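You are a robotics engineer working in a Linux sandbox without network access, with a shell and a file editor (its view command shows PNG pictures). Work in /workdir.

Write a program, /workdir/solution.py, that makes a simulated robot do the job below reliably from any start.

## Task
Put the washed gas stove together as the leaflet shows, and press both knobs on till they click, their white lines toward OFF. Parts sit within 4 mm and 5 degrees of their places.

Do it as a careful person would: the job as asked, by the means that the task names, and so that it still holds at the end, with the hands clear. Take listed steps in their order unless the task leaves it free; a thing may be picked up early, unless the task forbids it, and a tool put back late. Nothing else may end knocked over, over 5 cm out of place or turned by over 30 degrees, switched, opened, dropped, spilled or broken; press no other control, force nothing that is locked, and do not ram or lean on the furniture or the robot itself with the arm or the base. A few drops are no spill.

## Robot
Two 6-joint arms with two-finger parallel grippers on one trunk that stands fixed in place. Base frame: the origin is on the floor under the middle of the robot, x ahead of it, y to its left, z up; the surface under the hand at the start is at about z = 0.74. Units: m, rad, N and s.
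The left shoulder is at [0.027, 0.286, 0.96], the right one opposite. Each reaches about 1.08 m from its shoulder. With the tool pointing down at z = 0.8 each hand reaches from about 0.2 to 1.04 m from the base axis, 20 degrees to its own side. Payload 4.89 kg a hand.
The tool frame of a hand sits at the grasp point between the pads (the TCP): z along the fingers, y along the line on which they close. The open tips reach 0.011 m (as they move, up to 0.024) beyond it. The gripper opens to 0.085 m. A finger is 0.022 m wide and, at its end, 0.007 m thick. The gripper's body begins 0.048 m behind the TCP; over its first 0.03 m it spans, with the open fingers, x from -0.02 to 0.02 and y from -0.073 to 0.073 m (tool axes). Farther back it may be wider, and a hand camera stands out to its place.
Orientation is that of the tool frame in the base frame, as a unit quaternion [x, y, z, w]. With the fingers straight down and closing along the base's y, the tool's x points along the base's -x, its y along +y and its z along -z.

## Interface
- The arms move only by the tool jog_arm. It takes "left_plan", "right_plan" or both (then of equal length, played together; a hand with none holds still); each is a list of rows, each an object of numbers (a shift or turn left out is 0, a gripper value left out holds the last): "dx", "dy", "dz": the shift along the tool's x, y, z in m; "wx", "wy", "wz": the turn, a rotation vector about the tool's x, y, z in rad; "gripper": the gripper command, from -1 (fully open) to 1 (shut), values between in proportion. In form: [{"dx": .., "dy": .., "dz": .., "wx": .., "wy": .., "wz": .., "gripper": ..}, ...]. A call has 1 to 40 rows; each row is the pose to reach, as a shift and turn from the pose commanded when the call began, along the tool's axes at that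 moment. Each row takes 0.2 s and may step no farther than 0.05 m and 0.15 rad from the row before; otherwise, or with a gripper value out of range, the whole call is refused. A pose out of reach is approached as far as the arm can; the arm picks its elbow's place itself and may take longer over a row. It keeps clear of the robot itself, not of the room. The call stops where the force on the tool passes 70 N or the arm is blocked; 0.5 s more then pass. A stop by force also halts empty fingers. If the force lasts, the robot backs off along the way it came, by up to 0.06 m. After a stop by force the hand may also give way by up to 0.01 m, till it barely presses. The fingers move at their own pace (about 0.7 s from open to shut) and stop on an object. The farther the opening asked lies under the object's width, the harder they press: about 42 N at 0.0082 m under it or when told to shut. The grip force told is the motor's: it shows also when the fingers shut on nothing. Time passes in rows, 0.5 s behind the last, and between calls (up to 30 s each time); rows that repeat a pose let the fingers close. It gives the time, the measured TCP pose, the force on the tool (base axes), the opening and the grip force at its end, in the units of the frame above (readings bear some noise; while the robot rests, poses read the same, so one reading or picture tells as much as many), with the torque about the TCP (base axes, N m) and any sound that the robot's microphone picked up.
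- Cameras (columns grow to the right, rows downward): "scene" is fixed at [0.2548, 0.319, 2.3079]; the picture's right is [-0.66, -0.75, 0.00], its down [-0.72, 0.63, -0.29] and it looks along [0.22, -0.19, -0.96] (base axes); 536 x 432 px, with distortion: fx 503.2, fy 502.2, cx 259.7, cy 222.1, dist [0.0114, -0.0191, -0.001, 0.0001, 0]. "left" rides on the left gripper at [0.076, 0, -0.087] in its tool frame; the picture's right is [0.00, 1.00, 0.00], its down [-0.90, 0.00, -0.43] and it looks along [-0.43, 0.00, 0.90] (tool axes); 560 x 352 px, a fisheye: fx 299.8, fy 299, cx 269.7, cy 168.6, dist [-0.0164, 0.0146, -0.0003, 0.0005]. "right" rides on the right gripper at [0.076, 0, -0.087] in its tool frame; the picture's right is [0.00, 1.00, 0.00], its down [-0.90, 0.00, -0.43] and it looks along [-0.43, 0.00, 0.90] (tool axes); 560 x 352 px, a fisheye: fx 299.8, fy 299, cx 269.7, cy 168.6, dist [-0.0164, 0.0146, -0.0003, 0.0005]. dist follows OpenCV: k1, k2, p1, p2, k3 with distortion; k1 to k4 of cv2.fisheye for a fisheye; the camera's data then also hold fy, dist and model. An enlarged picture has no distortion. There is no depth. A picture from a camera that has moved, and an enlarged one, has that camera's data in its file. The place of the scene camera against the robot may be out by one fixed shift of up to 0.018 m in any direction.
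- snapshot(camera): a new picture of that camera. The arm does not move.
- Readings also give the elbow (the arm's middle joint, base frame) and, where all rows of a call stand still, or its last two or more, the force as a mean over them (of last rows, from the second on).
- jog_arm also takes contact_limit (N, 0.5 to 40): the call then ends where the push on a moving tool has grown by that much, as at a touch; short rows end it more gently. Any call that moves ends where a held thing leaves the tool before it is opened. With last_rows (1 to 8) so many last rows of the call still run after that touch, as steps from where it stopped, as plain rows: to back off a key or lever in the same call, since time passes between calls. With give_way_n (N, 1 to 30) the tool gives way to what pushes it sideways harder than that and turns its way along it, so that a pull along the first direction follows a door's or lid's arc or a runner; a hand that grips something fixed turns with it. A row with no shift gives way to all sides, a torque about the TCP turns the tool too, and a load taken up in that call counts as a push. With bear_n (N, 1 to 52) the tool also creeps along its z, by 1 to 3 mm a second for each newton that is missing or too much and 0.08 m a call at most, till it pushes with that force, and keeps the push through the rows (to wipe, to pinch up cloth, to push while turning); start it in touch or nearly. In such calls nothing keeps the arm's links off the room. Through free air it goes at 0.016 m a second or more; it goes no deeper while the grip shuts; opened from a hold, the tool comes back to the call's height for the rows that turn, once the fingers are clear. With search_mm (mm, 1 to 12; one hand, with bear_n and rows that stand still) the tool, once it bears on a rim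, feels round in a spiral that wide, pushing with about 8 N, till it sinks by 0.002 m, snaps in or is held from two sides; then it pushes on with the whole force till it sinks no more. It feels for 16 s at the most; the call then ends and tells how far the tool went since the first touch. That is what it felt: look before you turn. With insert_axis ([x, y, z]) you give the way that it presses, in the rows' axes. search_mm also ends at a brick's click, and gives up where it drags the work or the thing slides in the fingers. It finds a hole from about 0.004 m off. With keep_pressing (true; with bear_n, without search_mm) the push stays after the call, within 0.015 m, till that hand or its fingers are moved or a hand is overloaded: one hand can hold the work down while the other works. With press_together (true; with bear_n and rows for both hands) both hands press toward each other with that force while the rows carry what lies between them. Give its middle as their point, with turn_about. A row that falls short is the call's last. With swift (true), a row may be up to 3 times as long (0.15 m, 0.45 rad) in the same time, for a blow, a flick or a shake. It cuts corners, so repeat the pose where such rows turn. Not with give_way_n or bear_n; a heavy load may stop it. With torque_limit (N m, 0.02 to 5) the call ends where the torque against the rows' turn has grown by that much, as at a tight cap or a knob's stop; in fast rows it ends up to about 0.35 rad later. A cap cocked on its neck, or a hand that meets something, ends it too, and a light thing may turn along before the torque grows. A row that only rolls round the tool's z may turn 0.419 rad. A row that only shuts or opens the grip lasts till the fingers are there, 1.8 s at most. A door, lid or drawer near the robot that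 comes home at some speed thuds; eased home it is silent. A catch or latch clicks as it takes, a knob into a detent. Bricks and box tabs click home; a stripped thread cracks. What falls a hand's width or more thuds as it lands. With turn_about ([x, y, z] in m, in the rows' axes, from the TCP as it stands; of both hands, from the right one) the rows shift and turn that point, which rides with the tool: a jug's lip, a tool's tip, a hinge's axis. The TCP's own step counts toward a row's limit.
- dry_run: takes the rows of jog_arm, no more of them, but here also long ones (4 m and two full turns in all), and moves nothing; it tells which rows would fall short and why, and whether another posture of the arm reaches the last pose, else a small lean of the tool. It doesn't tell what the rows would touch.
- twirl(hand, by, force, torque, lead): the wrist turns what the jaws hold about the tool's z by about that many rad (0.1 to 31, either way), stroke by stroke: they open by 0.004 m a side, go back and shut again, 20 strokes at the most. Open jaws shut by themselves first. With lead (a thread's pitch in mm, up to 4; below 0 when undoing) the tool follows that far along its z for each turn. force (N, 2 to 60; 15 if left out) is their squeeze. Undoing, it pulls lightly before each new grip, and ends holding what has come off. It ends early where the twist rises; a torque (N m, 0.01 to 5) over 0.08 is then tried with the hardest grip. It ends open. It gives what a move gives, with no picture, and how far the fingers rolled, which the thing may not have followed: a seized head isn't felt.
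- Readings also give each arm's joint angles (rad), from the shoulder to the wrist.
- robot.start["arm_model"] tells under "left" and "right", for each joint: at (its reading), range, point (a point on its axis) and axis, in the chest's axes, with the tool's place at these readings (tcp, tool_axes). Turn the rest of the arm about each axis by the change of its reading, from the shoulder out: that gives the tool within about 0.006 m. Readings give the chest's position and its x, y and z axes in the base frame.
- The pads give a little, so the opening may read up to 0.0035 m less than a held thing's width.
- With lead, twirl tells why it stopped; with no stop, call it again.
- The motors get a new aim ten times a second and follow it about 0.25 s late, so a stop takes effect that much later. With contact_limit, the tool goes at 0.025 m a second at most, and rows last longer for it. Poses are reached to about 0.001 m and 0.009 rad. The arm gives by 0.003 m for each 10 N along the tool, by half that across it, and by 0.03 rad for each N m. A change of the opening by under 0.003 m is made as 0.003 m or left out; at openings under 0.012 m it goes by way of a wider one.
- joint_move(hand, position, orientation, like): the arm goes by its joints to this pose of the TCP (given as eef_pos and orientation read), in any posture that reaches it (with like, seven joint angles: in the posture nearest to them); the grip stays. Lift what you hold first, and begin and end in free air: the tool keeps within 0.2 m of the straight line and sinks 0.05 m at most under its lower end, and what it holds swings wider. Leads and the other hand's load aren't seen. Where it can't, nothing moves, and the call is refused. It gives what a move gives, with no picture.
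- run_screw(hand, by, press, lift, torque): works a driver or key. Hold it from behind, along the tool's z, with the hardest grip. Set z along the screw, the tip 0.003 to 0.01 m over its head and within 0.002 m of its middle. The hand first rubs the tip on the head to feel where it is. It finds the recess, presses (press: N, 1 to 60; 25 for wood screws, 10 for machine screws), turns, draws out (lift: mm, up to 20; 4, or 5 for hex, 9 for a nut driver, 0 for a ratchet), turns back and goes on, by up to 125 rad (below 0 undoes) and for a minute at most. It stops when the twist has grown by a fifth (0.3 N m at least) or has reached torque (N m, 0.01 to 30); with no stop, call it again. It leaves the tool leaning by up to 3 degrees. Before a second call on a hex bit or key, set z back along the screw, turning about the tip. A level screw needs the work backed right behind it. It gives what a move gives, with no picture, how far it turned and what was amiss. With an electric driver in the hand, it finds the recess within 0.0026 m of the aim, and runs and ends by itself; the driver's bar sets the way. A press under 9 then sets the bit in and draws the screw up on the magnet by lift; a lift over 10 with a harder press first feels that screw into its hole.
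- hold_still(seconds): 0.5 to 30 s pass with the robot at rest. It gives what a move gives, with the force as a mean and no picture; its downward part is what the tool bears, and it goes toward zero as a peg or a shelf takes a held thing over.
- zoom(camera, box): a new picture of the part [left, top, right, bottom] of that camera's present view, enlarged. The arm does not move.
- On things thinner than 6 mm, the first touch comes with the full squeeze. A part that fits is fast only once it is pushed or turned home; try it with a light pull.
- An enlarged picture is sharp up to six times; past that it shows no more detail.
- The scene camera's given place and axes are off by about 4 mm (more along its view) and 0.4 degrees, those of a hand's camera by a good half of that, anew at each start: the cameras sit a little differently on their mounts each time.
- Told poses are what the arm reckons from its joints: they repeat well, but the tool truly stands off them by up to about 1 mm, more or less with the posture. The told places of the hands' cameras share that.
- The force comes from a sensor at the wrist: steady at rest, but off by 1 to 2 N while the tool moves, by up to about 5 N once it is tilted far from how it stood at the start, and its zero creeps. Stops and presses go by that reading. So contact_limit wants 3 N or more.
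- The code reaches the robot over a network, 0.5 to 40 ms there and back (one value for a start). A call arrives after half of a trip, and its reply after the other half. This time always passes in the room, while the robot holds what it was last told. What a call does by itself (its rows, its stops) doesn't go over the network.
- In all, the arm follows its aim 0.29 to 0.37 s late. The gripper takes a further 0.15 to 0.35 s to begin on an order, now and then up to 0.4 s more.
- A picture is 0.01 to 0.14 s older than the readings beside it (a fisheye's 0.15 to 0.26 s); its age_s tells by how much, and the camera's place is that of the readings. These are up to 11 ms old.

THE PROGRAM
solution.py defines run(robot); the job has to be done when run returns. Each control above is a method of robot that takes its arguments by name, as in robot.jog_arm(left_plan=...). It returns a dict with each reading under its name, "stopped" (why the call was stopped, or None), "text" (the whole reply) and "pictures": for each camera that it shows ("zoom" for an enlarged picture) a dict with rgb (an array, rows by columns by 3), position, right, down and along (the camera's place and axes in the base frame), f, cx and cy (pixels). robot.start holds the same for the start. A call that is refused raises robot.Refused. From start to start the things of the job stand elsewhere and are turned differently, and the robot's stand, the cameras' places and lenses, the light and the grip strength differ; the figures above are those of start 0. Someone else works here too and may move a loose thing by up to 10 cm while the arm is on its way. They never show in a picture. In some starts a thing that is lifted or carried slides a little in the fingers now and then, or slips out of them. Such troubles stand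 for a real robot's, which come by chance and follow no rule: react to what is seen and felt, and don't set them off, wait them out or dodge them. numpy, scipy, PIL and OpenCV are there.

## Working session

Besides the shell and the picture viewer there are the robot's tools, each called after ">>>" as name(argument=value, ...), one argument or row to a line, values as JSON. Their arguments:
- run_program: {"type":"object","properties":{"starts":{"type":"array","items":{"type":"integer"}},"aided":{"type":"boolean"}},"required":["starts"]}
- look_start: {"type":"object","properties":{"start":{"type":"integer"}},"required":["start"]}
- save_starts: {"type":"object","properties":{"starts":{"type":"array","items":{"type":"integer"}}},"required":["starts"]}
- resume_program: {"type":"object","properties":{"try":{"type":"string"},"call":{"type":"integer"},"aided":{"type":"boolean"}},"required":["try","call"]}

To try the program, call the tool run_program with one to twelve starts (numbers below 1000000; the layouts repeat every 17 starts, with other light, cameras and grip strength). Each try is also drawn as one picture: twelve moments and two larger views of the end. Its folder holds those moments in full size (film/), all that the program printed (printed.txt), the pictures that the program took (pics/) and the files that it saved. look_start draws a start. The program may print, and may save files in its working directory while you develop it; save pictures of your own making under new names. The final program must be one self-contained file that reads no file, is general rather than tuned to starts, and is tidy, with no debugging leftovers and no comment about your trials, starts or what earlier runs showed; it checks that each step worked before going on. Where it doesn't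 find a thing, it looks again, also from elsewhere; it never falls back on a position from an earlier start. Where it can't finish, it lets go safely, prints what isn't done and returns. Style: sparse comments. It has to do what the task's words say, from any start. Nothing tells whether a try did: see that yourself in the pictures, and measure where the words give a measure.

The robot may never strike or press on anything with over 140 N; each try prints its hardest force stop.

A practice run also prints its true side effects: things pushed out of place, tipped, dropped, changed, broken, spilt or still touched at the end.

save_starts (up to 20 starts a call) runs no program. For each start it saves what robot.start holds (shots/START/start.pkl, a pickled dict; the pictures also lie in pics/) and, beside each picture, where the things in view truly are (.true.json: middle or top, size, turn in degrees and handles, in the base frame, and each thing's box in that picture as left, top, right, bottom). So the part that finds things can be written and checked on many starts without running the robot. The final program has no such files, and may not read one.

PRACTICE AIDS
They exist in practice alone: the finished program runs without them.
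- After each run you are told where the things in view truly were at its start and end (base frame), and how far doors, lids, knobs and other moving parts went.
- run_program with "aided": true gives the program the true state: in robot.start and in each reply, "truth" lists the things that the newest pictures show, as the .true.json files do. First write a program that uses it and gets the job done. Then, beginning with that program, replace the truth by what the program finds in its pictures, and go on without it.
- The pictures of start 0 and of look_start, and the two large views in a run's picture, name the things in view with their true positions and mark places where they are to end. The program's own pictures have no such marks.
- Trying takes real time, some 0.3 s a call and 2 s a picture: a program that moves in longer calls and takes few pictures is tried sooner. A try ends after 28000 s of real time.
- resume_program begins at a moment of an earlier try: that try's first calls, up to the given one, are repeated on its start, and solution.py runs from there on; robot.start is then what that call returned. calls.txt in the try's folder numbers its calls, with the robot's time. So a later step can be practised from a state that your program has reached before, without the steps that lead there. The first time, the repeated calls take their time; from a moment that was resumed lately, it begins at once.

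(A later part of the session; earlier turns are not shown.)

```bash
cd /workdir; wc -l src/*.py; cat src/a_geom.py src/b_shapes.py src/c_vision.py
```

```text
  282 src/a_geom.py
   56 src/b_shapes.py
  267 src/c_vision.py
  257 src/d_arm.py
  100 src/e_parts.py
  260 src/f_scene.py
  234 src/g_plan.py
  367 src/h_job.py
 1823 total
"""Assembles the two-burner gas stove in the leaflet's order and presses its knobs on."""
import contextlib
import copy
import itertools

import cv2
import numpy as np
from scipy.spatial import cKDTree
from scipy.spatial.transform import Rotation

MM = 0.001
DEG = np.pi / 180
TABLE = 0.74
UP = np.array([0.0, 0.0, 1.0])


# ---------------------------------------------------------------- poses

def rot(vector):
    return cv2.Rodrigues(np.array(vector, float))[0]


def rotvec(matrix):
    return Rotation.from_matrix(matrix).as_rotvec()


def pose(position=(0, 0, 0), turn=None):
    out = np.eye(4)
    out[:3, 3] = position
    if turn is not None:
        out[:3, :3] = turn
    return out


def upright(x, y, z, yaw=0.0):
    return pose((x, y, z), rot(UP * yaw))


def inverse(frame):
    return pose(-frame[:3, :3].T @ frame[:3, 3], frame[:3, :3].T)


def apply(frame, points):
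    return points @ frame[:3, :3].T + frame[:3, 3]


def shifted(frame, shift):
    return pose(frame[:3, 3] + shift, frame[:3, :3])


def raised(frame, height):
    return shifted(frame, UP * height)


def backed(tool, length):
    return shifted(tool, -tool[:3, 2] * length)


def turned(frame, vector, about):
    turn = rot(vector)
    return pose(about + turn @ (frame[:3, 3] - about), turn @ frame[:3, :3])


def spins(count):
    return np.array([upright(0, 0, 0, k * 2 * np.pi / count) for k in range(count)])


def between(a, b, share):
    turn = rot(rotvec(b[:3, :3] @ a[:3, :3].T) * share)
    return pose(a[:3, 3] + (b[:3, 3] - a[:3, 3]) * share, turn @ a[:3, :3])


def unit(vectors):
    return vectors / (np.linalg.norm(vectors, axis=-1, keepdims=True) + 1e-12)


def wrap(angle, period=2 * np.pi):
    return (angle + period / 2) % period - period / 2


def yaw_of(frame):
    return np.arctan2(frame[1, 0] - frame[0, 1], frame[0, 0] + frame[1, 1])


def tilt_of(frame):
    return np.arccos(np.clip(frame[2, 2], -1, 1))


def gap(a, b):
    return np.linalg.norm(a[:3, 3] - b[:3, 3])


def angle_between(a, b):
    return np.arccos(np.clip((np.sum(a[:3, :3] * b[:3, :3]) - 1) / 2, -1, 1))


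def flat_gap(a, b):
    return np.linalg.norm(a[:2, 3] - b[:2, 3])


# ---------------------------------------------------------------- solids

class Shape:
    """A turned profile (r, z, anticlockwise) plus boxes (x, y, z ranges and a yaw), in mm."""

    CELL, PAD = 0.25 * MM, 30 * MM

    def __init__(self, profile=(), boxes=(), lines=(), shade="steel"):
        self.shade = shade
        self.profile = np.array(profile, float).reshape(-1, 2) * MM
        self.lines = np.array(lines, float).reshape(-1, 2, 3) * MM
        spans = np.array([box[:3] for box in boxes], float).reshape(-1, 3, 2) * MM
        self.box_middle = spans.mean(2)
        self.box_half = np.abs(spans[..., 1] - spans[..., 0]) / 2
        self.box_turn = np.array([rot(UP * DEG * sum(box[3:])) for box in boxes]).reshape(-1, 3, 3)
        if len(self.profile):
            self._tabulate()
        self.skin, self.skin_normal = self._skin()
        self.height = self.skin[:, 2].max()
        self.radius = np.hypot(self.skin[:, 0], self.skin[:, 1]).max()
        self.middle = UP * (self.height + self.skin[:, 2].min()) / 2
        self.reach = np.linalg.norm(self.skin - self.middle, axis=1).max()
        self.core = Shape(profile, shade=shade) if len(profile) and len(boxes) else self

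    def _tabulate(self):
        top = self.profile.max(0) + self.PAD
        self.origin = np.array([0, self.profile[:, 1].min() - self.PAD])
        grid = np.stack(np.meshgrid(np.arange(0, top[0], self.CELL),
                                    np.arange(self.origin[1], top[1], self.CELL), indexing="ij"), -1)
        nearest = np.full(grid.shape[:2], np.inf)
        inside = np.zeros(grid.shape[:2], bool)
        for a, b in zip(self.profile, np.roll(self.profile, -1, 0)):
            if a[0] or b[0]:
                along = np.clip((grid - a) @ (b - a) / ((b - a) @ (b - a)), 0, 1)
                away = np.linalg.norm(grid - a - along[..., None] * (b - a), axis=-1)
                nearest = np.minimum(nearest, away)
            if a[1] != b[1]:
                cross = a[0] + (grid[..., 1] - a[1]) * (b[0] - a[0]) / (b[1] - a[1])
                inside ^= ((a[1] > grid[..., 1]) != (b[1] > grid[..., 1])) & (grid[..., 0] < cross)
        self.table = np.where(inside, -nearest, nearest)
        side = np.roll(self.profile, -1, 0) - self.profile
        self.side_normal = unit(np.c_[side[:, 1], -side[:, 0]])

    def _skin(self):
        points, normals = [], []
        for k, (a, b) in enumerate(zip(self.profile, np.roll(self.profile, -1, 0))):
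            if a[0] or b[0]:
                count = int(np.linalg.norm(b - a) / (6 * MM)) + 2
                for r, z in np.linspace(a + (b - a) * 0.02, b + (a - b) * 0.02, count):
                    radial = circle(int(r / MM * 0.7) + 4)
                    points.append(radial * r + UP * z)
                    normals.append(radial * self.side_normal[k, 0] + UP * self.side_normal[k, 1])
        for middle, half, turn in zip(self.box_middle, self.box_half, self.box_turn):
            ticks = [np.linspace(-1, 1, min(int(h / (3 * MM)) + 3, 9)) for h in half]
            grid = np.stack(np.meshgrid(*ticks), -1).reshape(-1, 3)
            grid = grid[np.abs(grid).max(1) == 1]
            points.append((grid * half + middle) @ turn.T)
            normals.append(unit(np.trunc(grid)) @ turn.T)
        return np.vstack(points), np.vstack(normals)

    def distance(self, points):
        """Signed distance of points (in the shape's frame) from its surface."""
        out = np.full(len(points), np.inf)
        if len(self.profile):
            cell = (np.c_[np.hypot(points[:, 0], points[:, 1]), points[:, 2]] - self.origin) / self.CELL
            within = np.clip(cell, 0, np.array(self.table.shape) - 1)
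            index = np.rint(within).astype(int)
            out = self.table[index[:, 0], index[:, 1]] + np.abs(cell - within).max(1) * self.CELL
        for middle, half, turn in zip(self.box_middle, self.box_half, self.box_turn):
            x, y, z = (np.abs(points @ turn - middle) - half).T
            outer = np.sqrt(np.maximum(x, 0) ** 2 + np.maximum(y, 0) ** 2 + np.maximum(z, 0) ** 2)
            out = np.minimum(out, outer + np.minimum(np.maximum(np.maximum(x, y), z), 0))
        return out

    def edges(self, eye, spacing):
        """Rows of point, tangent, outward normal and weight for the edges that face the eye."""
        rows = []
        crease = 0.25 if self.shade == "black" else 0.7

        def add(points, tangents, one, other):
            sight = unit(eye - points)
            facing = np.c_[(sight * one).sum(1), (sight * other).sum(1)]
            weight = np.where(facing.min(1) > 0, crease, 1.0)
            creased = (facing.min(1) > 0.05) & ((one * other).sum(-1) < 0.72)
            shown = (facing.max(1) > 0.03) & ((facing.min(1) < 0) | creased)
            outward = np.broadcast_to(unit(one + other), points.shape)
            rows.append(np.c_[points, np.broadcast_to(tangents, points.shape), outward, weight][shown])

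        def run(a, b):
            count = max(int(np.linalg.norm(b - a) / spacing), 1)
            return a + np.outer((np.arange(count) + 0.5) / count, b - a), unit(b - a)

        for k, (r, z) in enumerate(self.profile):
            before, after = self.side_normal[k - 1], self.side_normal[k]
            if r and before @ after < 0.9:
                radial = circle(max(int(2 * np.pi * r / spacing), 10))
                add(radial * r + UP * z, np.cross(UP, radial),
                    radial * before[0] + UP * before[1], radial * after[0] + UP * after[1])
            r2, z2 = self.profile[(k + 1) % len(self.profile)]
            if after[0] > 0.5 and abs(z2 - z) > 3 * MM:
                grazing = (r - after[1] * (eye[2] - z) / after[0]) / (np.hypot(*eye[:2]) + 1e-9)
                for sign in (1, -1) if abs(grazing) < 1 else ():
                    angle = np.arctan2(eye[1], eye[0]) + sign * np.arccos(grazing)
                    radial = np.array([np.cos(angle), np.sin(angle), 0])
                    points, tangent = run(radial * r + UP * z, radial * r2 + UP * z2)
                    tail = np.r_[tangent, radial * after[0] + UP * after[1], 1.0]
                    rows.append(np.c_[points, np.tile(tail, (len(points), 1))])
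        for middle, half, turn in zip(self.box_middle, self.box_half, self.box_turn):
            for k, s, t in itertools.product(range(3), (1, -1), (1, -1)):
                along, one, other = turn.T[k], turn.T[k - 1] * s, turn.T[k - 2] * t
                centre = turn @ middle + one * half[k - 1] + other * half[k - 2]
                add(*run(centre - along * half[k], centre + along * half[k]), one, other)
        for a, b in self.lines:
            points, tangent = run(a, b)
            tail = np.r_[tangent, UP, 1.5]
            rows.append(np.c_[points, np.tile(tail, (len(points), 1))])
        return np.vstack(rows)


def circle(count):
    angle = np.arange(count) * 2 * np.pi / count
    return np.c_[np.cos(angle), np.sin(angle), np.zeros(count)]


def distance_to(bodies, points, exact=0.04):
    """Distance of points from the nearest of some (shape, pose) bodies; a lower bound beyond exact."""
    out = np.full(len(points), np.inf)
    for shape, frame in bodies:
        local = (points - frame[:3, 3]) @ frame[:3, :3]
        rough = np.linalg.norm(local - shape.middle, axis=1) - shape.reach
        near = rough < exact
        if near.any():
            rough[near] = shape.distance(local[near])
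        out = np.minimum(out, rough)
    return out


def in_sight(points, eye, bodies):
    way = unit(eye - points)
    length = np.linalg.norm(eye - points, axis=1) - 0.04
    bodies = [(shape, frame) for shape, frame in bodies if len(points) and (np.linalg.norm(
        np.cross(apply(frame, shape.middle) - eye, way), axis=1).min() < shape.reach)]
    gone = np.zeros(len(points))
    clear = np.ones(len(points), bool)
    active = np.arange(len(points))
    for _ in range(40):
        if not len(active):
            break
        room = distance_to(bodies, points[active] + way[active] * gone[active, None])
        clear[active[room < 0]] = False
        gone[active] += np.maximum(room, 0.7 * MM)
        active = active[clear[active] & (gone[active] < length[active])]
    return clear


def moved(bodies, frame):
    return [(shape, frame @ local) for shape, local in bodies]


def resting(shape, turn, level=TABLE):
    """The shape turned so, with its middle over the origin and its lowest point at level."""
    return pose(np.r_[-(turn @ shape.middle)[:2], level - (shape.skin @ turn[2]).min()], turn)


def skin_of(bodies):
    return np.vstack([apply(frame, shape.skin) for shape, frame in bodies])


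def clearance(bodies, obstacles, enough=0.03):
    """The least room between two sets of bodies, up to enough."""
    room, skin = enough, skin_of(bodies)
    low, high = skin.min(0) - enough, skin.max(0) + enough
    for shape, frame in obstacles:
        middle = apply(frame, shape.middle)
        if np.linalg.norm(middle - np.clip(middle, low, high)) < shape.reach:
            room = min(room, distance_to([(shape, frame)], skin).min())
            points = apply(frame, shape.skin)
            points = points[((points > low) & (points < high)).all(1)]
            if len(points):
                room = min(room, distance_to(bodies, points).min())
    return room


def outline(x0, x1, y0, y1, z):
    corners = [(x0, y0, z), (x1, y0, z), (x1, y1, z), (x0, y1, z)]
    return list(zip(corners, corners[1:] + corners[:1]))


def pan_shape(r, hole):
    return Shape([(hole, 0), (r - 4.5, 0), (r - 2.2, 2.5), (r, 16), (r - 1.6, 16), (r - 3.7, 3.8),
                  (r - 6, 2), (hole, 2)])


def base_shape(r, bore, stem):
    return Shape([(bore + 1.5, 0), (stem, 0), (stem, 14), (r, 14), (r, 26), (r - 4.5, 26),
                  (r - 6, 24.5), (r - 6, 18), (bore, 18), (bore, 1.5)])


def ring_shape(r, bore):
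    return Shape([(bore, 0), (r - 8, 0), (r - 6.5, 1.5), (r - 6.5, 7), (r, 7), (r, 16), (r - 2, 18),
                  (bore + 1.5, 18), (bore, 16.5)], shade="brass")


def cap_shape(r, plug):
    return Shape([(0, 0), (plug - 1.5, 0), (plug, 1.5), (plug, 7), (r, 7), (r, 13), (r - 3.5, 16), (0, 16)],
                 shade="black")


def support_shape(r, inner):
    arms = [box + (yaw,) for yaw in (45, 135, 225, 315) for box in (
        ((r - 4.7, r + 2.7), (-2.3, 2.3), (7, 62.6)), ((inner, r + 2.7), (-2.3, 2.3), (51.3, 62.6)))]
    return Shape([(r - 4, 0), (r, 0), (r, 8), (r - 6, 8), (r - 6, 2)], arms, shade="black")


def jet_shape(r):
    return Shape([(0, 0), (r + 8, 0), (r + 8, 2), (r + 6, 4), (r, 4), (r, 16.5), (r - 1.5, 18), (0, 18)])


KNOB = Shape([(4.5, 0), (18, 0), (18, 16), (16, 18), (0, 18), (0, 14), (3, 14), (3, 1.5)],
             [((-4.8, 4.8), (-16.7, 16.7), (17, 28))], outline(-1.6, 1.6, 2, 15.8, 29), "black")
SPINDLE = Shape([(0, 0), (17, 0), (17, 1), (16, 2), (3, 2), (3, 17), (2, 18), (0, 18)])

HOB = Shape(boxes=[((-232, 232), (-148.5, 123.5), (0, 68)), ((-5, 5), (123, 148.5), (28, 38))])


def leaflet_bodies():
    """The leaning board, with the lower edges of its drawings, and the room its stand takes."""
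    drawings = [(-189, 208, -100, 190), (-50, 208, 32, 190), (83, 208, 168, 190), (-186, 120, -103, 102),
                (-50, 120, 32, 102), (91, 118, 164, 102), (-61, 39, 39, 17)]
    lines = outline(81, 189, 13, 77, 0)
    for u0, v0, u1, v1 in drawings:
        lines += [((u0, v0, 0), (u1, v1, 0)), ((u1, v1, 0), (u1 + 18, v1 + 31, 0))]
    board = Shape(boxes=[((-210, 210), (0, 303), (-3, 0))], lines=lines)
    stand = Shape(boxes=[((-210, 210), (y, 97), (0, z)) for y, z in ((-35, 100), (10, 180), (53, 265))])
    return (board, pose((0, -0.094, 0), rot((61 * DEG, 0, 0)))), (stand, pose())


BOARD, STAND = leaflet_bodies()

# ---------------------------------------------------------------- vision

class Picture:
    """An undistorted picture with its camera, its sharp edges and the hand that hides part of it."""

    BINS = 12

    def __init__(self, data, correction=np.zeros(3), hand=()):
        self.rgb = np.asarray(data["rgb"])
        self.eye = np.asarray(data["position"], float) + correction
        self.axes = np.array([data["right"], data["down"], data["along"]], float)
        self.focal = float(data["f"])
        self.centre = np.array([data["cx"], data["cy"]], float)
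        self.size = np.array(self.rgb.shape[1::-1])
        self.hand = list(hand)
        self._index(*self._find_edges())

    def _find_edges(self):
        self.smooth = cv2.GaussianBlur(self.rgb.astype(np.float32), (0, 0), 1.3)
        gx = cv2.Sobel(self.smooth, cv2.CV_32F, 1, 0, scale=1 / 8)
        gy = cv2.Sobel(self.smooth, cv2.CV_32F, 0, 1, scale=1 / 8)
        xx, yy, xy = (gx * gx).sum(2), (gy * gy).sum(2), (gx * gy).sum(2)
        strength = np.sqrt((xx + yy + np.hypot(xx - yy, 2 * xy)) / 2)
        angle = np.arctan2(2 * xy, xx - yy) / 2
        nx, ny = np.cos(angle), np.sin(angle)
        v, u = np.indices(strength.shape, np.float32)

        def across(step):
            return cv2.remap(strength, u + step * nx, v + step * ny, cv2.INTER_LINEAR,
                             borderMode=cv2.BORDER_REPLICATE)

        before, after = across(-1), across(1)
        rise = strength - np.minimum(across(-4), across(4))
        noise = max(np.percentile(strength, 25), 0.12)
        ridge = (strength > before) & (strength >= after) & (rise > np.maximum(2.0 * noise, 0.35 * strength))
        count, label = cv2.connectedComponents(ridge.astype(np.uint8))
        mass = np.bincount(label[ridge], np.minimum(rise[ridge] / noise, 12), count)
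        ridge &= mass[label] > 45
        step = (0.5 * (before - after) / (before + after - 2 * strength - 1e-9))[ridge]
        return np.c_[u[ridge] + step * nx[ridge], v[ridge] + step * ny[ridge]], angle[ridge]

    def _index(self, pixels, angle):
        """Sets up quick ways to the nearest edge of a given direction."""
        self.edge_at, self.edge_angle = np.vstack([pixels, np.full(2, 1e5)]), np.r_[angle, 0]
        self.tree = cKDTree(self.key(self.edge_at, self.edge_angle))
        u, v = np.clip(np.rint(pixels), 0, self.size - 1).astype(int).T
        self.chamfer = np.full((self.BINS, *self.size[::-1]), np.nan, np.float32)
        for k in range(self.BINS):
            free = np.ones(self.size[::-1], np.uint8)
            free[v, u] = np.abs(wrap(angle - k * np.pi / self.BINS, np.pi)) > 17 * DEG
            self.chamfer[k, 1:-1, 1:-1] = np.minimum(cv2.distanceTransform(free, cv2.DIST_L2, 3), 99)[1:-1, 1:-1]

    def unexplained(self, bodies):
        """A copy without the edges of the hand and of these bodies."""
        points, tangents, _ = self.contour(bodies, spacing=4)
        known = cKDTree(np.vstack([self.key(self.project(points), self.normal_angle(points, tangents)), np.full(4, 1e6)]))
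        pixels, angle = self.edge_at[:-1], self.edge_angle[:-1]
        new = known.query(self.key(pixels, angle))[0] > 4.5
        new &= in_sight(self.on_plane(pixels, TABLE), self.eye, self.hand)
        rest = copy.copy(self)
        rest._index(pixels[new], angle[new])
        return rest

    @staticmethod
    def key(pixels, angle):
        return np.c_[pixels, 3.5 * np.cos(2 * angle), 3.5 * np.sin(2 * angle)]

    def project(self, points):
        local = (points - self.eye) @ self.axes.T
        return self.centre + self.focal * local[..., :2] / np.maximum(local[..., 2:], 1e-3)

    def shows(self, points, margin=4):
        pixels = self.project(points)
        return ((pixels > margin) & (pixels < self.size - 1 - margin)).all(-1)

    def on_plane(self, pixels, z):
        rays = np.c_[(pixels - self.centre) / self.focal, np.ones(len(pixels))] @ self.axes
        return self.eye + rays * (z - self.eye[2]) / np.minimum(rays[:, 2:], -0.2)

    def scale_at(self, point):
        """Pixels a metre."""
        return self.focal / max((point - self.eye) @ self.axes[2], 0.02)

    def normal_angle(self, points, tangents):
        step = self.project(points + tangents * 1e-4) - self.project(points)
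        return np.arctan2(step[..., 0], -step[..., 1])

    def closeness(self, pixels, angle, blur):
        """1 on an edge of that direction, a half at blur from it, middling outside the picture."""
        u = np.clip(pixels[..., 0] + 0.5, 0, self.size[0] - 1).astype(int)
        v = np.clip(pixels[..., 1] + 0.5, 0, self.size[1] - 1).astype(int)
        away = self.chamfer[np.rint(angle * self.BINS / np.pi).astype(int) % self.BINS, v, u]
        return np.where(np.isnan(away), 0.3, 1 / (1 + (away / blur) ** 2))

    def colours(self, points):
        u, v = np.clip(np.rint(self.project(points)), 0, self.size - 1).astype(int).T
        return self.smooth[v, u]

    def outlines(self, bodies, spacing):
        rows = []
        for shape, frame in bodies:
            scale = self.scale_at(apply(frame, shape.middle))
            edge = shape.edges(apply(inverse(frame), self.eye), spacing / scale)
            turn = frame[:3, :3].T
            rows.append(np.c_[apply(frame, edge[:, :3]), edge[:, 3:6] @ turn, edge[:, 6:9] @ turn, edge[:, 9]])
        return np.vstack(rows)

    def unhidden(self, rows, bodies):
        rows = rows[in_sight(rows[:, :3] + rows[:, 6:9] * 0.45 * MM, self.eye, bodies)]
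        return rows[:, :3], rows[:, 3:6], rows[:, 9]

    def contour(self, bodies, others=(), spacing=6):
        """Points, tangents and weights of the bodies' edges that this picture should show."""
        rows = self.outlines(bodies, spacing)
        return self.unhidden(rows[self.shows(rows[:, :3])], list(bodies) + list(others) + self.hand)

    def face(self, shape, frame, others=()):
        """Colours of the shape's visible surface."""
        points, normals = apply(frame, shape.skin), shape.skin_normal @ frame[:3, :3].T
        facing = ((unit(self.eye - points) * normals).sum(1) > 0.3) & self.shows(points)
        points = (points + normals * 0.6 * MM)[facing]
        points = points[in_sight(points, self.eye, [(shape, frame)] + list(others) + self.hand)]
        if len(points) > 8 and shape.reach < 0.05:
            pairs = np.random.default_rng(0).integers(len(points), size=(2, 150))
            points = points[pairs[0]] * 0.75 + points[pairs[1]] * 0.25
        return self.colours(points)

    def shows_colour_of(self, shape, frame, others=()):
        """Whether what lies at this pose may be black, brass or steel, as the shape is."""
        colours = self.face(shape, frame, others)
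        if len(colours) < 8:
            return False
        ground = self.colours(apply(frame, shape.middle) + circle(40) * (shape.reach + 0.012))
        tint = colours / (np.percentile(ground, 75, axis=0) + 5)
        if np.percentile(1 - tint[:, 2] / (tint[:, :2].mean(1) + 0.05), 60) > 0.35:
            return shape.shade == "brass"
        dark, bright = np.percentile(colours.mean(1), (35, 75)) / (np.percentile(ground.mean(1), 75) + 1)
        return {"black": dark < 0.45, "steel": bright > 0.45, "brass": False}[shape.shade]


class Match:
    """A fitted pose, the share of expected edges found there, and how many were expected."""

    def __init__(self, frame, score=0.0, count=0):
        self.pose, self.score, self.count = frame, score, count


def fit(bodies, start, pictures, spread, others=(), axes=np.eye(3), rounds=2, tries=1500):
    """Moves bodies (given in a frame at start) onto the pictures' edges.

    spread: how far the pose may be off along (mm) and about (degrees) the axes; 0 holds that fixed.
    """
    random = np.random.default_rng(0)
    basis = np.kron(np.diag([MM, DEG]), axes) * spread
    frame, total = start.copy(), np.zeros(6)
    pivot_local = np.mean([apply(local, shape.middle) for shape, local in bodies], 0)
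    for stage in range(rounds):
        pivot = apply(frame, pivot_local)
        views = [(picture, *picture.contour(moved(bodies, frame), others)) for picture in pictures]
        views = [view for view in views if len(view[1]) > 3]
        if not views:
            return Match(frame)
        linear = [_linearise(picture, points, tangents, pivot, basis) for picture, points, tangents, _ in views]
        weights = np.concatenate([view[3] for view in views])
        amount = _search(views, linear, 0.3 ** stage, random, tries)
        for blur in (2.5, 1.8, 1.2, 0.9, 0.8, 0.8):
            step, slope, error = basis @ amount, [], []
            for picture, points, tangents, _ in views:
                turn = rot(step[3:])
                pixels, angle, jacobian = _linearise(picture, (points - pivot) @ turn.T + pivot + step[:3],
                                                     tangents @ turn.T, pivot + step[:3], basis)
                normal = np.c_[np.cos(angle), np.sin(angle)]
                away, index = picture.tree.query(picture.key(pixels, angle))
                off = ((picture.edge_at[index] - pixels) * normal).sum(1)
                error.append(np.where(away < 2.5 + blur, off, 99))
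                slope.append(np.einsum("ni,nij->nj", normal, jacobian))
            slope, error = np.vstack(slope), np.concatenate(error)
            trust = weights * np.exp(-0.5 * (error / blur) ** 2)
            stiffness = slope.T @ (slope * trust[:, None]) + 2 * np.eye(6)
            amount = amount + np.linalg.solve(stiffness, slope.T @ (trust * error) - 2 * (total + amount))
        step = basis @ amount
        frame = shifted(turned(frame, step[3:], pivot), step[:3])
        total += amount
    return Match(frame, weights @ np.exp(-0.5 * (error / 1.2) ** 2) / weights.sum(), weights.sum())


def scan(bodies, attitudes, picture, area, keep=3, sharpest=2.5, give=0.0):
    """The best (merit, pose) for bodies in any of some attitudes over an area (x0, x1, y0, y1).

    Edges may be off by sharpest (pixels) or by the share give of the bodies' size.
    """
    random = np.random.default_rng(0)
    pivot = np.mean([apply(local, shape.middle) for shape, local in bodies], 0)
    size = max(shape.reach for shape, _ in bodies)
    low, high = np.array(area[0::2]), np.array(area[1::2])
    tiles = np.ceil((high - low) / max(0.33 * (picture.eye[2] - TABLE), 0.05)).astype(int)
    half = (high - low) / tiles / 2
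    found = []
    for tile, attitude in itertools.product(np.ndindex(*tiles), attitudes):
        frame = shifted(attitude, np.r_[low + half * (2 * np.array(tile) + 1) - apply(attitude, pivot)[:2], 0])
        middle = apply(frame, pivot)
        scale = picture.scale_at(middle)
        blur = max(sharpest, give * size * scale)
        ticks = [np.linspace(-h, h, min(int(2 * h * scale / blur / 1.2) + 2, 90)) for h in half]
        shifts = np.stack(np.meshgrid(*ticks, [0.0]), -1).reshape(-1, 3)
        shifts = shifts[picture.shows(middle + shifts)]
        if not len(shifts):
            continue
        placed = moved(bodies, frame)
        rows = picture.outlines(placed, max(5, size * scale / 6))
        points, tangents, weight = picture.unhidden(random.permutation(rows)[:220], placed)
        if len(points) < 12:
            continue
        angle = picture.normal_angle(points, tangents)
        merit = np.zeros(len(shifts))
        for part, survivors in ((slice(0, 14), 300), (slice(14, 45), 30), (slice(45, None), 30)):
            merit += picture.closeness(picture.project(points[part] + shifts[:, None]), angle[part], blur) @ weight[part]
            best = np.argsort(-merit)[:survivors]
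            merit, shifts = merit[best], shifts[best]
        other = np.linalg.norm(shifts - shifts[0], axis=1) > 0.5 * size
        found += [(merit[k] / weight.sum(), shifted(frame, shifts[k])) for k in {0, other.argmax()}]
    return distinct(found, 0.4 * size)[:keep]


def distinct(found, apart, askew=np.inf):
    """The (merit, pose, ...) entries, best first, without those that lie like a better one."""
    kept = []
    for entry in sorted(found, key=lambda entry: -entry[0]):
        if all(flat_gap(entry[1], other[1]) > apart or np.linalg.norm(entry[1][:3, 2] - other[1][:3, 2]) > askew
               for other in kept):
            kept.append(entry)
            if len(kept) > 30:
                break
    return kept


def around(point, span):
    return point[0] - span, point[0] + span, point[1] - span, point[1] + span


def _linearise(picture, points, tangents, pivot, basis):
    pixels = picture.project(points)
    moves = [np.broadcast_to(axis, points.shape) for axis in np.eye(3)]
    moves += [np.cross(axis, points - pivot) for axis in np.eye(3)]
    jacobian = (picture.project(points + np.array(moves) * 1e-5) - pixels) / 1e-5
    return pixels, picture.normal_angle(points, tangents), jacobian.transpose(1, 2, 0) @ basis


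def _search(views, linear, width, random, tries):
    """Annealed random search for the small motion that brings the most edges together."""
    count = sum(len(view[1]) for view in views)
    keep = slice(None, None, count // 200 + 1)
    sway = np.sqrt(np.mean(np.concatenate([(each[2] ** 2).sum((1, 2)) for each in linear])))
    steps = np.zeros((1, 6))
    while True:
        noise = random.normal(size=(tries, 6)) * width
        steps = np.vstack([steps, steps[random.integers(len(steps), size=tries)] + noise])
        blur = max(1.2, 0.2 * sway * width)
        merit = -0.2 * (steps ** 2).sum(1)
        for (picture, _, _, weight), (pixels, angle, jacobian) in zip(views, linear):
            shift = (steps @ jacobian[keep].reshape(-1, 6).T).reshape(len(steps), -1, 2)
            merit = merit + picture.closeness(pixels[keep] + shift, angle[keep], blur) @ weight[keep]
        steps = steps[np.argsort(-merit)[:tries // 40]]
        if sway * width < 2:
            return steps[0]
        width *= 0.45
```

```bash
cd /workdir; cat src/d_arm.py src/e_parts.py
```

```text
# ---------------------------------------------------------------- arms

FULL_OPENING = 0.085
GIVE = 0.3 * MM  # How far the arm yields to each newton.


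class Setback(Exception):
    """A step did not go as planned; the caller looks again and retries."""


class Lost(Exception):
    """Retrying will not help."""


def tip_of(width):
    """How far the fingertips reach beyond the TCP at this opening."""
    return np.sqrt(0.0567 ** 2 - (width / 2 - 0.0055) ** 2) - 0.0323


def pad_boxes(width):
    half, tip = width / 2 / MM, tip_of(width) / MM
    return [((-11, 11), (s * half, s * (half + 7)), (tip - 37.5, tip)) for s in (1, -1)]


def hand_shape(width):
    half, tip = width / 2 / MM, tip_of(width) / MM
    boxes = pad_boxes(width)
    for s in (1, -1):
        boxes += [((-8, 8), (s * (half + 7), s * (half + 14.5)), (tip - 50, tip - 7)),
                  ((-19, 19), (s * half, s * (half + 18)), (tip - 62, tip - 39)),
                  ((-15, 15), (s * half, s * min(half + 42, 73)), (tip - 62, tip - 44))]
    boxes += [((-20, 20), (-70, 70), (-78, -46)), ((-40, 40), (-62, 62), (-110, -66)),
              ((-45, 45), (-45, 45), (-200, -110))]
    return Shape(boxes=boxes)


CAMERA_HOUSING = Shape(boxes=[((40, 98), (-22, 22), (-130, -78))])


def pointing(yaw, lean=0.0):
    """Tool axes with the camera behind heading yaw and the fingers leaning ahead by lean."""
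    return rot(UP * yaw) @ rot((0, -lean, 0)) @ np.diag([-1.0, 1.0, -1.0])


class Arm:
    def __init__(self, robot, side):
        self.robot, self.side = robot, side
        self.outward = 1 if side == "left" else -1
        self.reading = robot.start
        self.aim = self.tool
        self.lens = robot.start["pictures"][side]
        self.lens_turn = np.array([self.lens[k] for k in ("right", "down", "along")]) @ self.aim[:3, :3]
        self.lens_at = apply(inverse(self.aim), np.array(self.lens["position"]))
        self.lens_error = np.zeros(3)
        self.load = self.load_pose = None
        self.sounds = ""
        self._shapes = {}
        model = robot.start["arm_model"][side]
        point, axis = np.array(model["point"]), np.array(model["axis"])
        down = np.array(model["tool_axes"][2])
        self.shoulder = point[0] + robot.start["chest position"]
        self.tool_length = (np.array(model["tcp"]) - point[5]) @ down
        wrist = model["tcp"] - self.tool_length * down
        self.side_step = (wrist - point[0]) @ axis[1]
        self.wrist_length = np.linalg.norm(wrist - point[5])
        self.upper, self.fore = (np.linalg.norm(np.cross(point[b] - point[a], axis[1])) for a, b in ((1, 3), (3, 4)))
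        self.bend_range, self.roll_range = model["range"][4][1], model["range"][6][1]

    @property
    def tool(self):
        return pose(self.reading[self.side + "_eef_pos"],
                    Rotation.from_quat(self.reading[self.side + "_orientation"]).as_matrix())

    @property
    def width(self):
        return float(self.reading[self.side + "_width"])

    def shape(self, width=None):
        key = round((self.width if width is None else width) / MM)
        if key not in self._shapes:
            self._shapes[key] = hand_shape(key * MM)
        return self._shapes[key]

    def bodies(self, frame, width=None):
        load = [(self.load.shape, frame @ self.load_pose)] if self.load else []
        return [(self.shape(width), frame), (CAMERA_HOUSING, frame)] + load

    def posture(self, frames):
        """Spare reach, last joint's angle, wrist axis and wrist joints' places for tool poses."""
        down = frames[..., :3, 2]
        wrist = frames[..., :3, 3] - self.tool_length * down
        way = wrist - self.shoulder
        span = np.maximum(np.hypot(way[..., 0], way[..., 1]), 0.2)
        heading = np.arctan2(way[..., 1], way[..., 0]) - np.arcsin(self.side_step / span)
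        across = np.stack([-np.sin(heading), np.cos(heading), 0 * heading], -1)
        axis = unit(np.cross(down, across))
        middle = wrist - self.wrist_length * axis
        forearm_end = middle - self.side_step * across
        stretch = np.linalg.norm(forearm_end - self.shoulder, axis=-1)
        elbow = (self.fore ** 2 + stretch ** 2 - self.upper ** 2) / (2 * self.fore * stretch)
        bend = (np.arccos((forearm_end - self.shoulder)[..., 2] / stretch) + np.arccos(np.clip(elbow, -1, 1))
                + np.arctan2(axis[..., 2], np.cross(axis, across)[..., 2]))
        spare = np.min([self.upper + self.fore - stretch, stretch - 0.24, 0.2 * (self.bend_range - bend),
                        0.6 * (0.88 - np.abs((down * across).sum(-1)))], 0)
        roll = np.arctan2((frames[..., :3, 1] * axis).sum(-1), -(frames[..., :3, 0] * axis).sum(-1))
        return spare, roll, axis, np.stack([wrist, middle, forearm_end], -2)

    def reaches(self, frames, margin=0.012):
        spare, roll = self.posture(frames)[:2]
        return (spare > margin) & (np.abs(roll) < self.roll_range - 0.08)

    def in_reach(self, frame, margin=0.02):
        """The pose, moved toward or away from the shoulder as far as needed to be within reach."""
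        inward = unit((self.shoulder - frame[:3, 3]) * (1, 1, 0))
        frames = np.array([shifted(frame, inward * step) for step in sorted(np.arange(-40, 41) * 0.005, key=abs)])
        return frames[np.argmax(self.posture(frames)[0] > margin)]

    def rolled(self, position, down, roll):
        """The tool pose with the fingers along down and the last joint at roll."""
        frame = pose(position)
        frame[:3, 2] = down
        frame[:3, 0] = -rot(down * roll) @ self.posture(frame)[2]
        frame[:3, 1] = np.cross(down, frame[:3, 0])
        return frame

    def blend(self, a, b, share):
        """A pose on the way from a to b on which the last joint turns evenly, inside its range."""
        mix = a * (1 - share) + b * share
        return self.rolled(mix[:3, 3], unit(mix[:3, 2]), self.posture(a)[1] * (1 - share) + self.posture(b)[1] * share)

    def call(self, rows, **options):
        try:
            self.reading = self.robot.jog_arm(**{self.side + "_plan": rows}, **options)
        except self.robot.Refused as refusal:
            raise Setback(f"move refused: {refusal}")
        self.sounds += str(self.reading.get("heard", ""))
        stop = self.reading["stopped"]
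        if stop:
            self.aim = self.tool
        if self.load and ((stop and "left the tool" in stop) or self.width < 0.0012):
            part, self.load = self.load, None
            part.pose = self.tool @ self.load_pose
            raise Setback(f"the {part.name} slipped out of the fingers")
        return stop

    def row(self, frame):
        step = inverse(self.aim) @ frame
        return dict(zip(("dx", "dy", "dz", "wx", "wy", "wz"), map(float, np.r_[step[:3, 3], rotvec(step[:3, :3])])))

    def follow(self, frames, **options):
        """Runs poses as rows. True if a touch ended them early."""
        frames = list(frames)
        while frames:
            rows = []
            for frame in frames[:40]:
                row = self.row(frame)
                if rows and np.linalg.norm([row["wx"], row["wy"], row["wz"]]) > 2.2:
                    break
                rows.append(row)
            stop = self.call(rows, **options)
            if stop:
                if "contact_limit" in options and "as much as was asked" in stop:
                    return True
                raise Setback(f"{self.side} arm stopped: {stop}")
            self.aim, frames = frames[len(rows) - 1], frames[len(rows):]
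        if gap(self.aim, self.tool) > 0.01 or angle_between(self.aim, self.tool) > 0.06:
            self.aim = self.tool
            raise Setback(f"the {self.side} arm fell short")
        self.aim = between(self.aim, self.tool, 0.3)
        return False

    def move(self, *goals, speed=0.2, **options):
        """Goes through the goals, easing in and out at each, and comes to rest."""
        frames, last = [], self.aim
        for goal in goals:
            marks = [self.blend(last, goal, share) for share in np.linspace(0, 1, 9)]
            turn = max(map(angle_between, marks, marks[1:])) * 8
            cruise = max(gap(last, goal) / (speed * 0.2), turn / 0.11)
            if cruise > 0.002:
                steps = np.ones(int(cruise) + 1)
                if cruise > 0.3 and "contact_limit" not in options:
                    steps = np.r_[0.3, 0.7, steps[1:], 0.7, 0.3]
                frames += [self.blend(last, goal, share) for share in np.cumsum(steps) / steps.sum()]
            last = goal
        return self.follow(frames + [last] * (1 if "contact_limit" in options else 2), **options)

    def feel(self, goal, force=5.0):
        """Moves slowly and stops at a touch. True if it touched."""
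        return self.move(goal, speed=0.05, contact_limit=force)

    def settle(self, goal):
        """Nudges the tool till it reads within a fraction of a millimetre of the goal."""
        self.move(goal)
        for _ in range(3):
            if flat_gap(self.tool, goal) < 0.35 * MM:
                break
            self.aim = between(self.aim, self.tool, 0.4)
            self.follow([goal, goal])

    def ease_off(self):
        """Rises till the tool hardly bears on anything."""
        for _ in range(5):
            self.aim = self.tool
            push = self.reading[self.side + "_wrist_force"][2]
            if push < 6:
                break
            self.call([self.row(raised(self.aim, 0.7 * GIVE * push))] * 2)

    def open(self, width):
        self.load = None
        if abs(width - self.width) > 0.002:
            self.call([{"gripper": float(np.clip(1 - 2 * width / FULL_OPENING, -1, 1))}])

    def shut(self):
        self.call([{"gripper": 1.0}])

    def heard_click(self):
        return "snap" in self.sounds or "click" in self.sounds

    def eye_at(self, frame):
        return apply(frame, self.lens_at + self.lens_error)

    def pixels(self, frame, points):
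        """Where points lie in the whole fisheye picture with the tool at frame."""
        x, y, z = ((apply(inverse(frame), points) - self.lens_at) @ self.lens_turn.T).T
        off = np.hypot(x, y) + 1e-9
        bend = self.lens["f"] * np.arctan2(off, z) / off
        return np.c_[self.lens["cx"] + x * bend, self.lens["cy"] + y * bend]

    @property
    def picture_size(self):
        return np.array(np.shape(self.lens["rgb"])[1::-1])

    def look(self, points, border=12):
        """An enlarged picture of the part of the view that holds these points."""
        tool = self.tool
        pixels = self.pixels(tool, np.array(points))
        low, high = pixels.min(0) - border, pixels.max(0) + border
        low, high = np.clip(low, 0, self.picture_size - 40), np.clip(high, 40, self.picture_size)
        size = np.minimum(np.maximum(high - low, max(110, 0.6 * (high - low).max())), self.picture_size)
        low = np.clip((low + high - size) / 2, 0, self.picture_size - size)
        reply = self.robot.zoom(camera=self.side, box=[int(v) for v in np.r_[low, low + size]])
        return Picture(reply["pictures"]["zoom"], tool[:3, :3] @ self.lens_error, [(self.shape(), tool)])

    def calibrate(self):
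        """Finds how far the camera sits off its told place, from the open pads that it sees."""
        pads, tool = Shape(boxes=pad_boxes(self.width)), self.tool
        picture = self.look(apply(tool, pads.skin))
        picture.hand = []
        match = fit([(pads, pose())], tool, [picture], (3, 3, 4, 0, 0, 0), axes=tool[:3, :3], tries=4000)
        error = -apply(inverse(tool), match.pose[:3, 3])
        good = match.score > 0.3 and np.linalg.norm(self.lens_error + error) < 12 * MM
        if good:
            self.lens_error = self.lens_error + error
        return good



# ---------------------------------------------------------------- parts

class Grip:
    """A tool pose in a part's frame: the pads on the point at (mm), the tips depth past it but above floor."""

    def __init__(self, at, width, opening, depth, floor=None, yaw=0, lean=0, bank=0, aside=0, cost=0.0):
        turn = rot(UP * yaw * DEG) @ rot((bank * DEG, 0, 0)) @ pointing(0, lean * DEG)
        if floor is not None:
            depth = min(depth, (at[2] - floor - 11 * abs(np.sin(lean * DEG))) / np.cos(lean * DEG))
        self.width, self.opening = width * MM, opening * MM
        self.frame = pose(np.array(at) * MM + turn @ (aside * MM, 0, depth * MM - tip_of(self.width)), turn)
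        self.cost = cost + min(abs(lean), 40) / 10
        self.least_tilt = None


class Part:
    """A loose part. seats are its possible poses on the stove, turns its symmetry.

    It sinks by depth (mm) into its seat and may be let go of slack above it. grips are for
    fitting it, side_grips for standing it up again; it may be laid down at one of tilts (degrees).
    """

    def __init__(self, name, shape, seats, turns, depth, slack, grips, side_grips, tilts=range(0, 181, 5)):
        self.name, self.shape, self.seats, self.grips, self.side_grips = name, shape, seats, grips, side_grips
        self.spins, self.round = spins(turns), shape.core is shape
        self.side_spins = spins(4 if turns == 4 else 24)
        self.depth, self.slack, self.tilts = depth * MM, slack * MM, np.array(tilts) * DEG
        self.pose = self.seat = None
        self.latched = shape is not KNOB

    @property
    def body(self):
        return self.shape, self.pose

    @property
    def middle(self):
        return apply(self.pose, self.shape.middle)

    def sits_on(self, frame, target):
        off = inverse(target) @ frame
        return (np.hypot(*off[:2, 3]) < 2.8 * MM and abs(off[2, 3]) < 2.2 * MM and tilt_of(off) < 2.5 * DEG
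                and (self.round or abs(wrap(yaw_of(off), 2 * np.pi / len(self.spins))) < 3.5 * DEG))


LEANS = (0, 8, 16, 24)
EITHER_LEAN = LEANS + (-8, -16)
JETS = [(jet_shape(r), pose(np.array([x, 18, 68]) * MM)) for x, r in ((-117.5, 11), (117.5, 8))]
SPINDLES = [(SPINDLE, pose(np.array([x, -111, 68]) * MM)) for x in (-53, 53)]


def seat_on(body, height):
    return raised(body[1], height * MM - body[1][2, 3])


def from_all_sides(at, width, depth, yaw=0, cost=0):
    return [Grip(at, width, width + 14, depth, yaw=yaw, lean=lean, aside=aside, cost=cost + abs(aside) / 5)
            for lean in range(-176, 177, 8) for aside in (0, 6, -6)]


def by_the_faces(radius, height):
    return [Grip((0, 0, height / 2), height, height + 12, depth, bank=90, cost=4) for depth in (4, -radius / 3)]


def burner_parts(size, jet, pan, hole, r, bore, stem, throat, cap, support, inner):
    def across(radius, height, z, depth, floor):
        return ([Grip((0, 0, z), 2 * radius, 2 * radius + 14, depth, floor, lean=lean) for lean in LEANS],
                from_all_sides((0, 0, z), 2 * radius, 4) + by_the_faces(radius, height))

    wall = [Grip((0, side * (pan - 2), 10), 3, 16, 5.5, 3.5, lean=lean, bank=-11 * side)
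            for side in (1, -1) for lean in LEANS[:2]]
    flank = from_all_sides((0, (pan + hole) / 2 - 2, 3), pan - hole - 3, 5)
    bar, post = (inner + 12) / np.sqrt(2), (support - 1) / np.sqrt(2)
    bars = [Grip((bar, bar, 57), 4.7, 20, 8, 46, yaw, lean, cost=cost)
            for yaw, cost in ((45, 0), (225, 0.8)) for lean in EITHER_LEAN]
    hoop = from_all_sides((0, support - 3, 4), 6, 6)
    posts = [grip for yaw in (45, 225) for grip in from_all_sides((post, post, 32), 4.7, 8, yaw, 4)]
    kinds = [("drip pan", pan_shape(pan, hole), 68, 24, 18, 3, wall, flank),
             ("burner base", base_shape(r, bore, stem), 72, 24, 14, 8, *across(r, 26, 20, 9, 8)),
             ("flame ring", ring_shape(r, throat), 91, 24, 7, 4, *across(r, 18, 11.5, 4, 5)),
             ("burner cap", cap_shape(cap, throat - 0.5), 102, 24, 7, 4.5, *across(cap, 16, 10, 4.3, 3.5)),
             ("pan support", support_shape(support, inner), 68, 4, 16, 3, bars,
              hoop + posts, (0, 5, 10, 15, 20, 25, 30, 35, 106, 180))]
    return [Part(f"{size} {name}", shape, [seat_on(jet, z)], *rest) for name, shape, z, *rest in kinds]


def knob_parts():
    grips = [Grip((0, 0, 23.5), 9.6, 24, 5, 18.5, yaw, lean) for yaw in (90, 270) for lean in EITHER_LEAN]
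    grips += [Grip((0, 0, 10), 36, 50, 6, 3, yaw, lean, cost=1.5) for yaw in range(0, 360, 30) for lean in LEANS]
    seats = [seat_on(spindle, 70) for spindle in SPINDLES]
    side_grips = from_all_sides((0, 0, 9), 36, 6) + by_the_faces(18, 28)
    return [Part(name, KNOB, seats, 1, 16, 13, grips, side_grips) for name in ("first knob", "second knob")]


def all_parts():
    """The parts in the leaflet's order."""
    large = burner_parts("large", JETS[0], 68, 20, 30, 11.5, 20, 15, 26, 75.5, 34.4)
    small = burner_parts("small", JETS[1], 56, 17, 23, 8.5, 17, 8, 19, 63.5, 27.4)
    return [part for pair in zip(large, small) for part in pair] + knob_parts()
```

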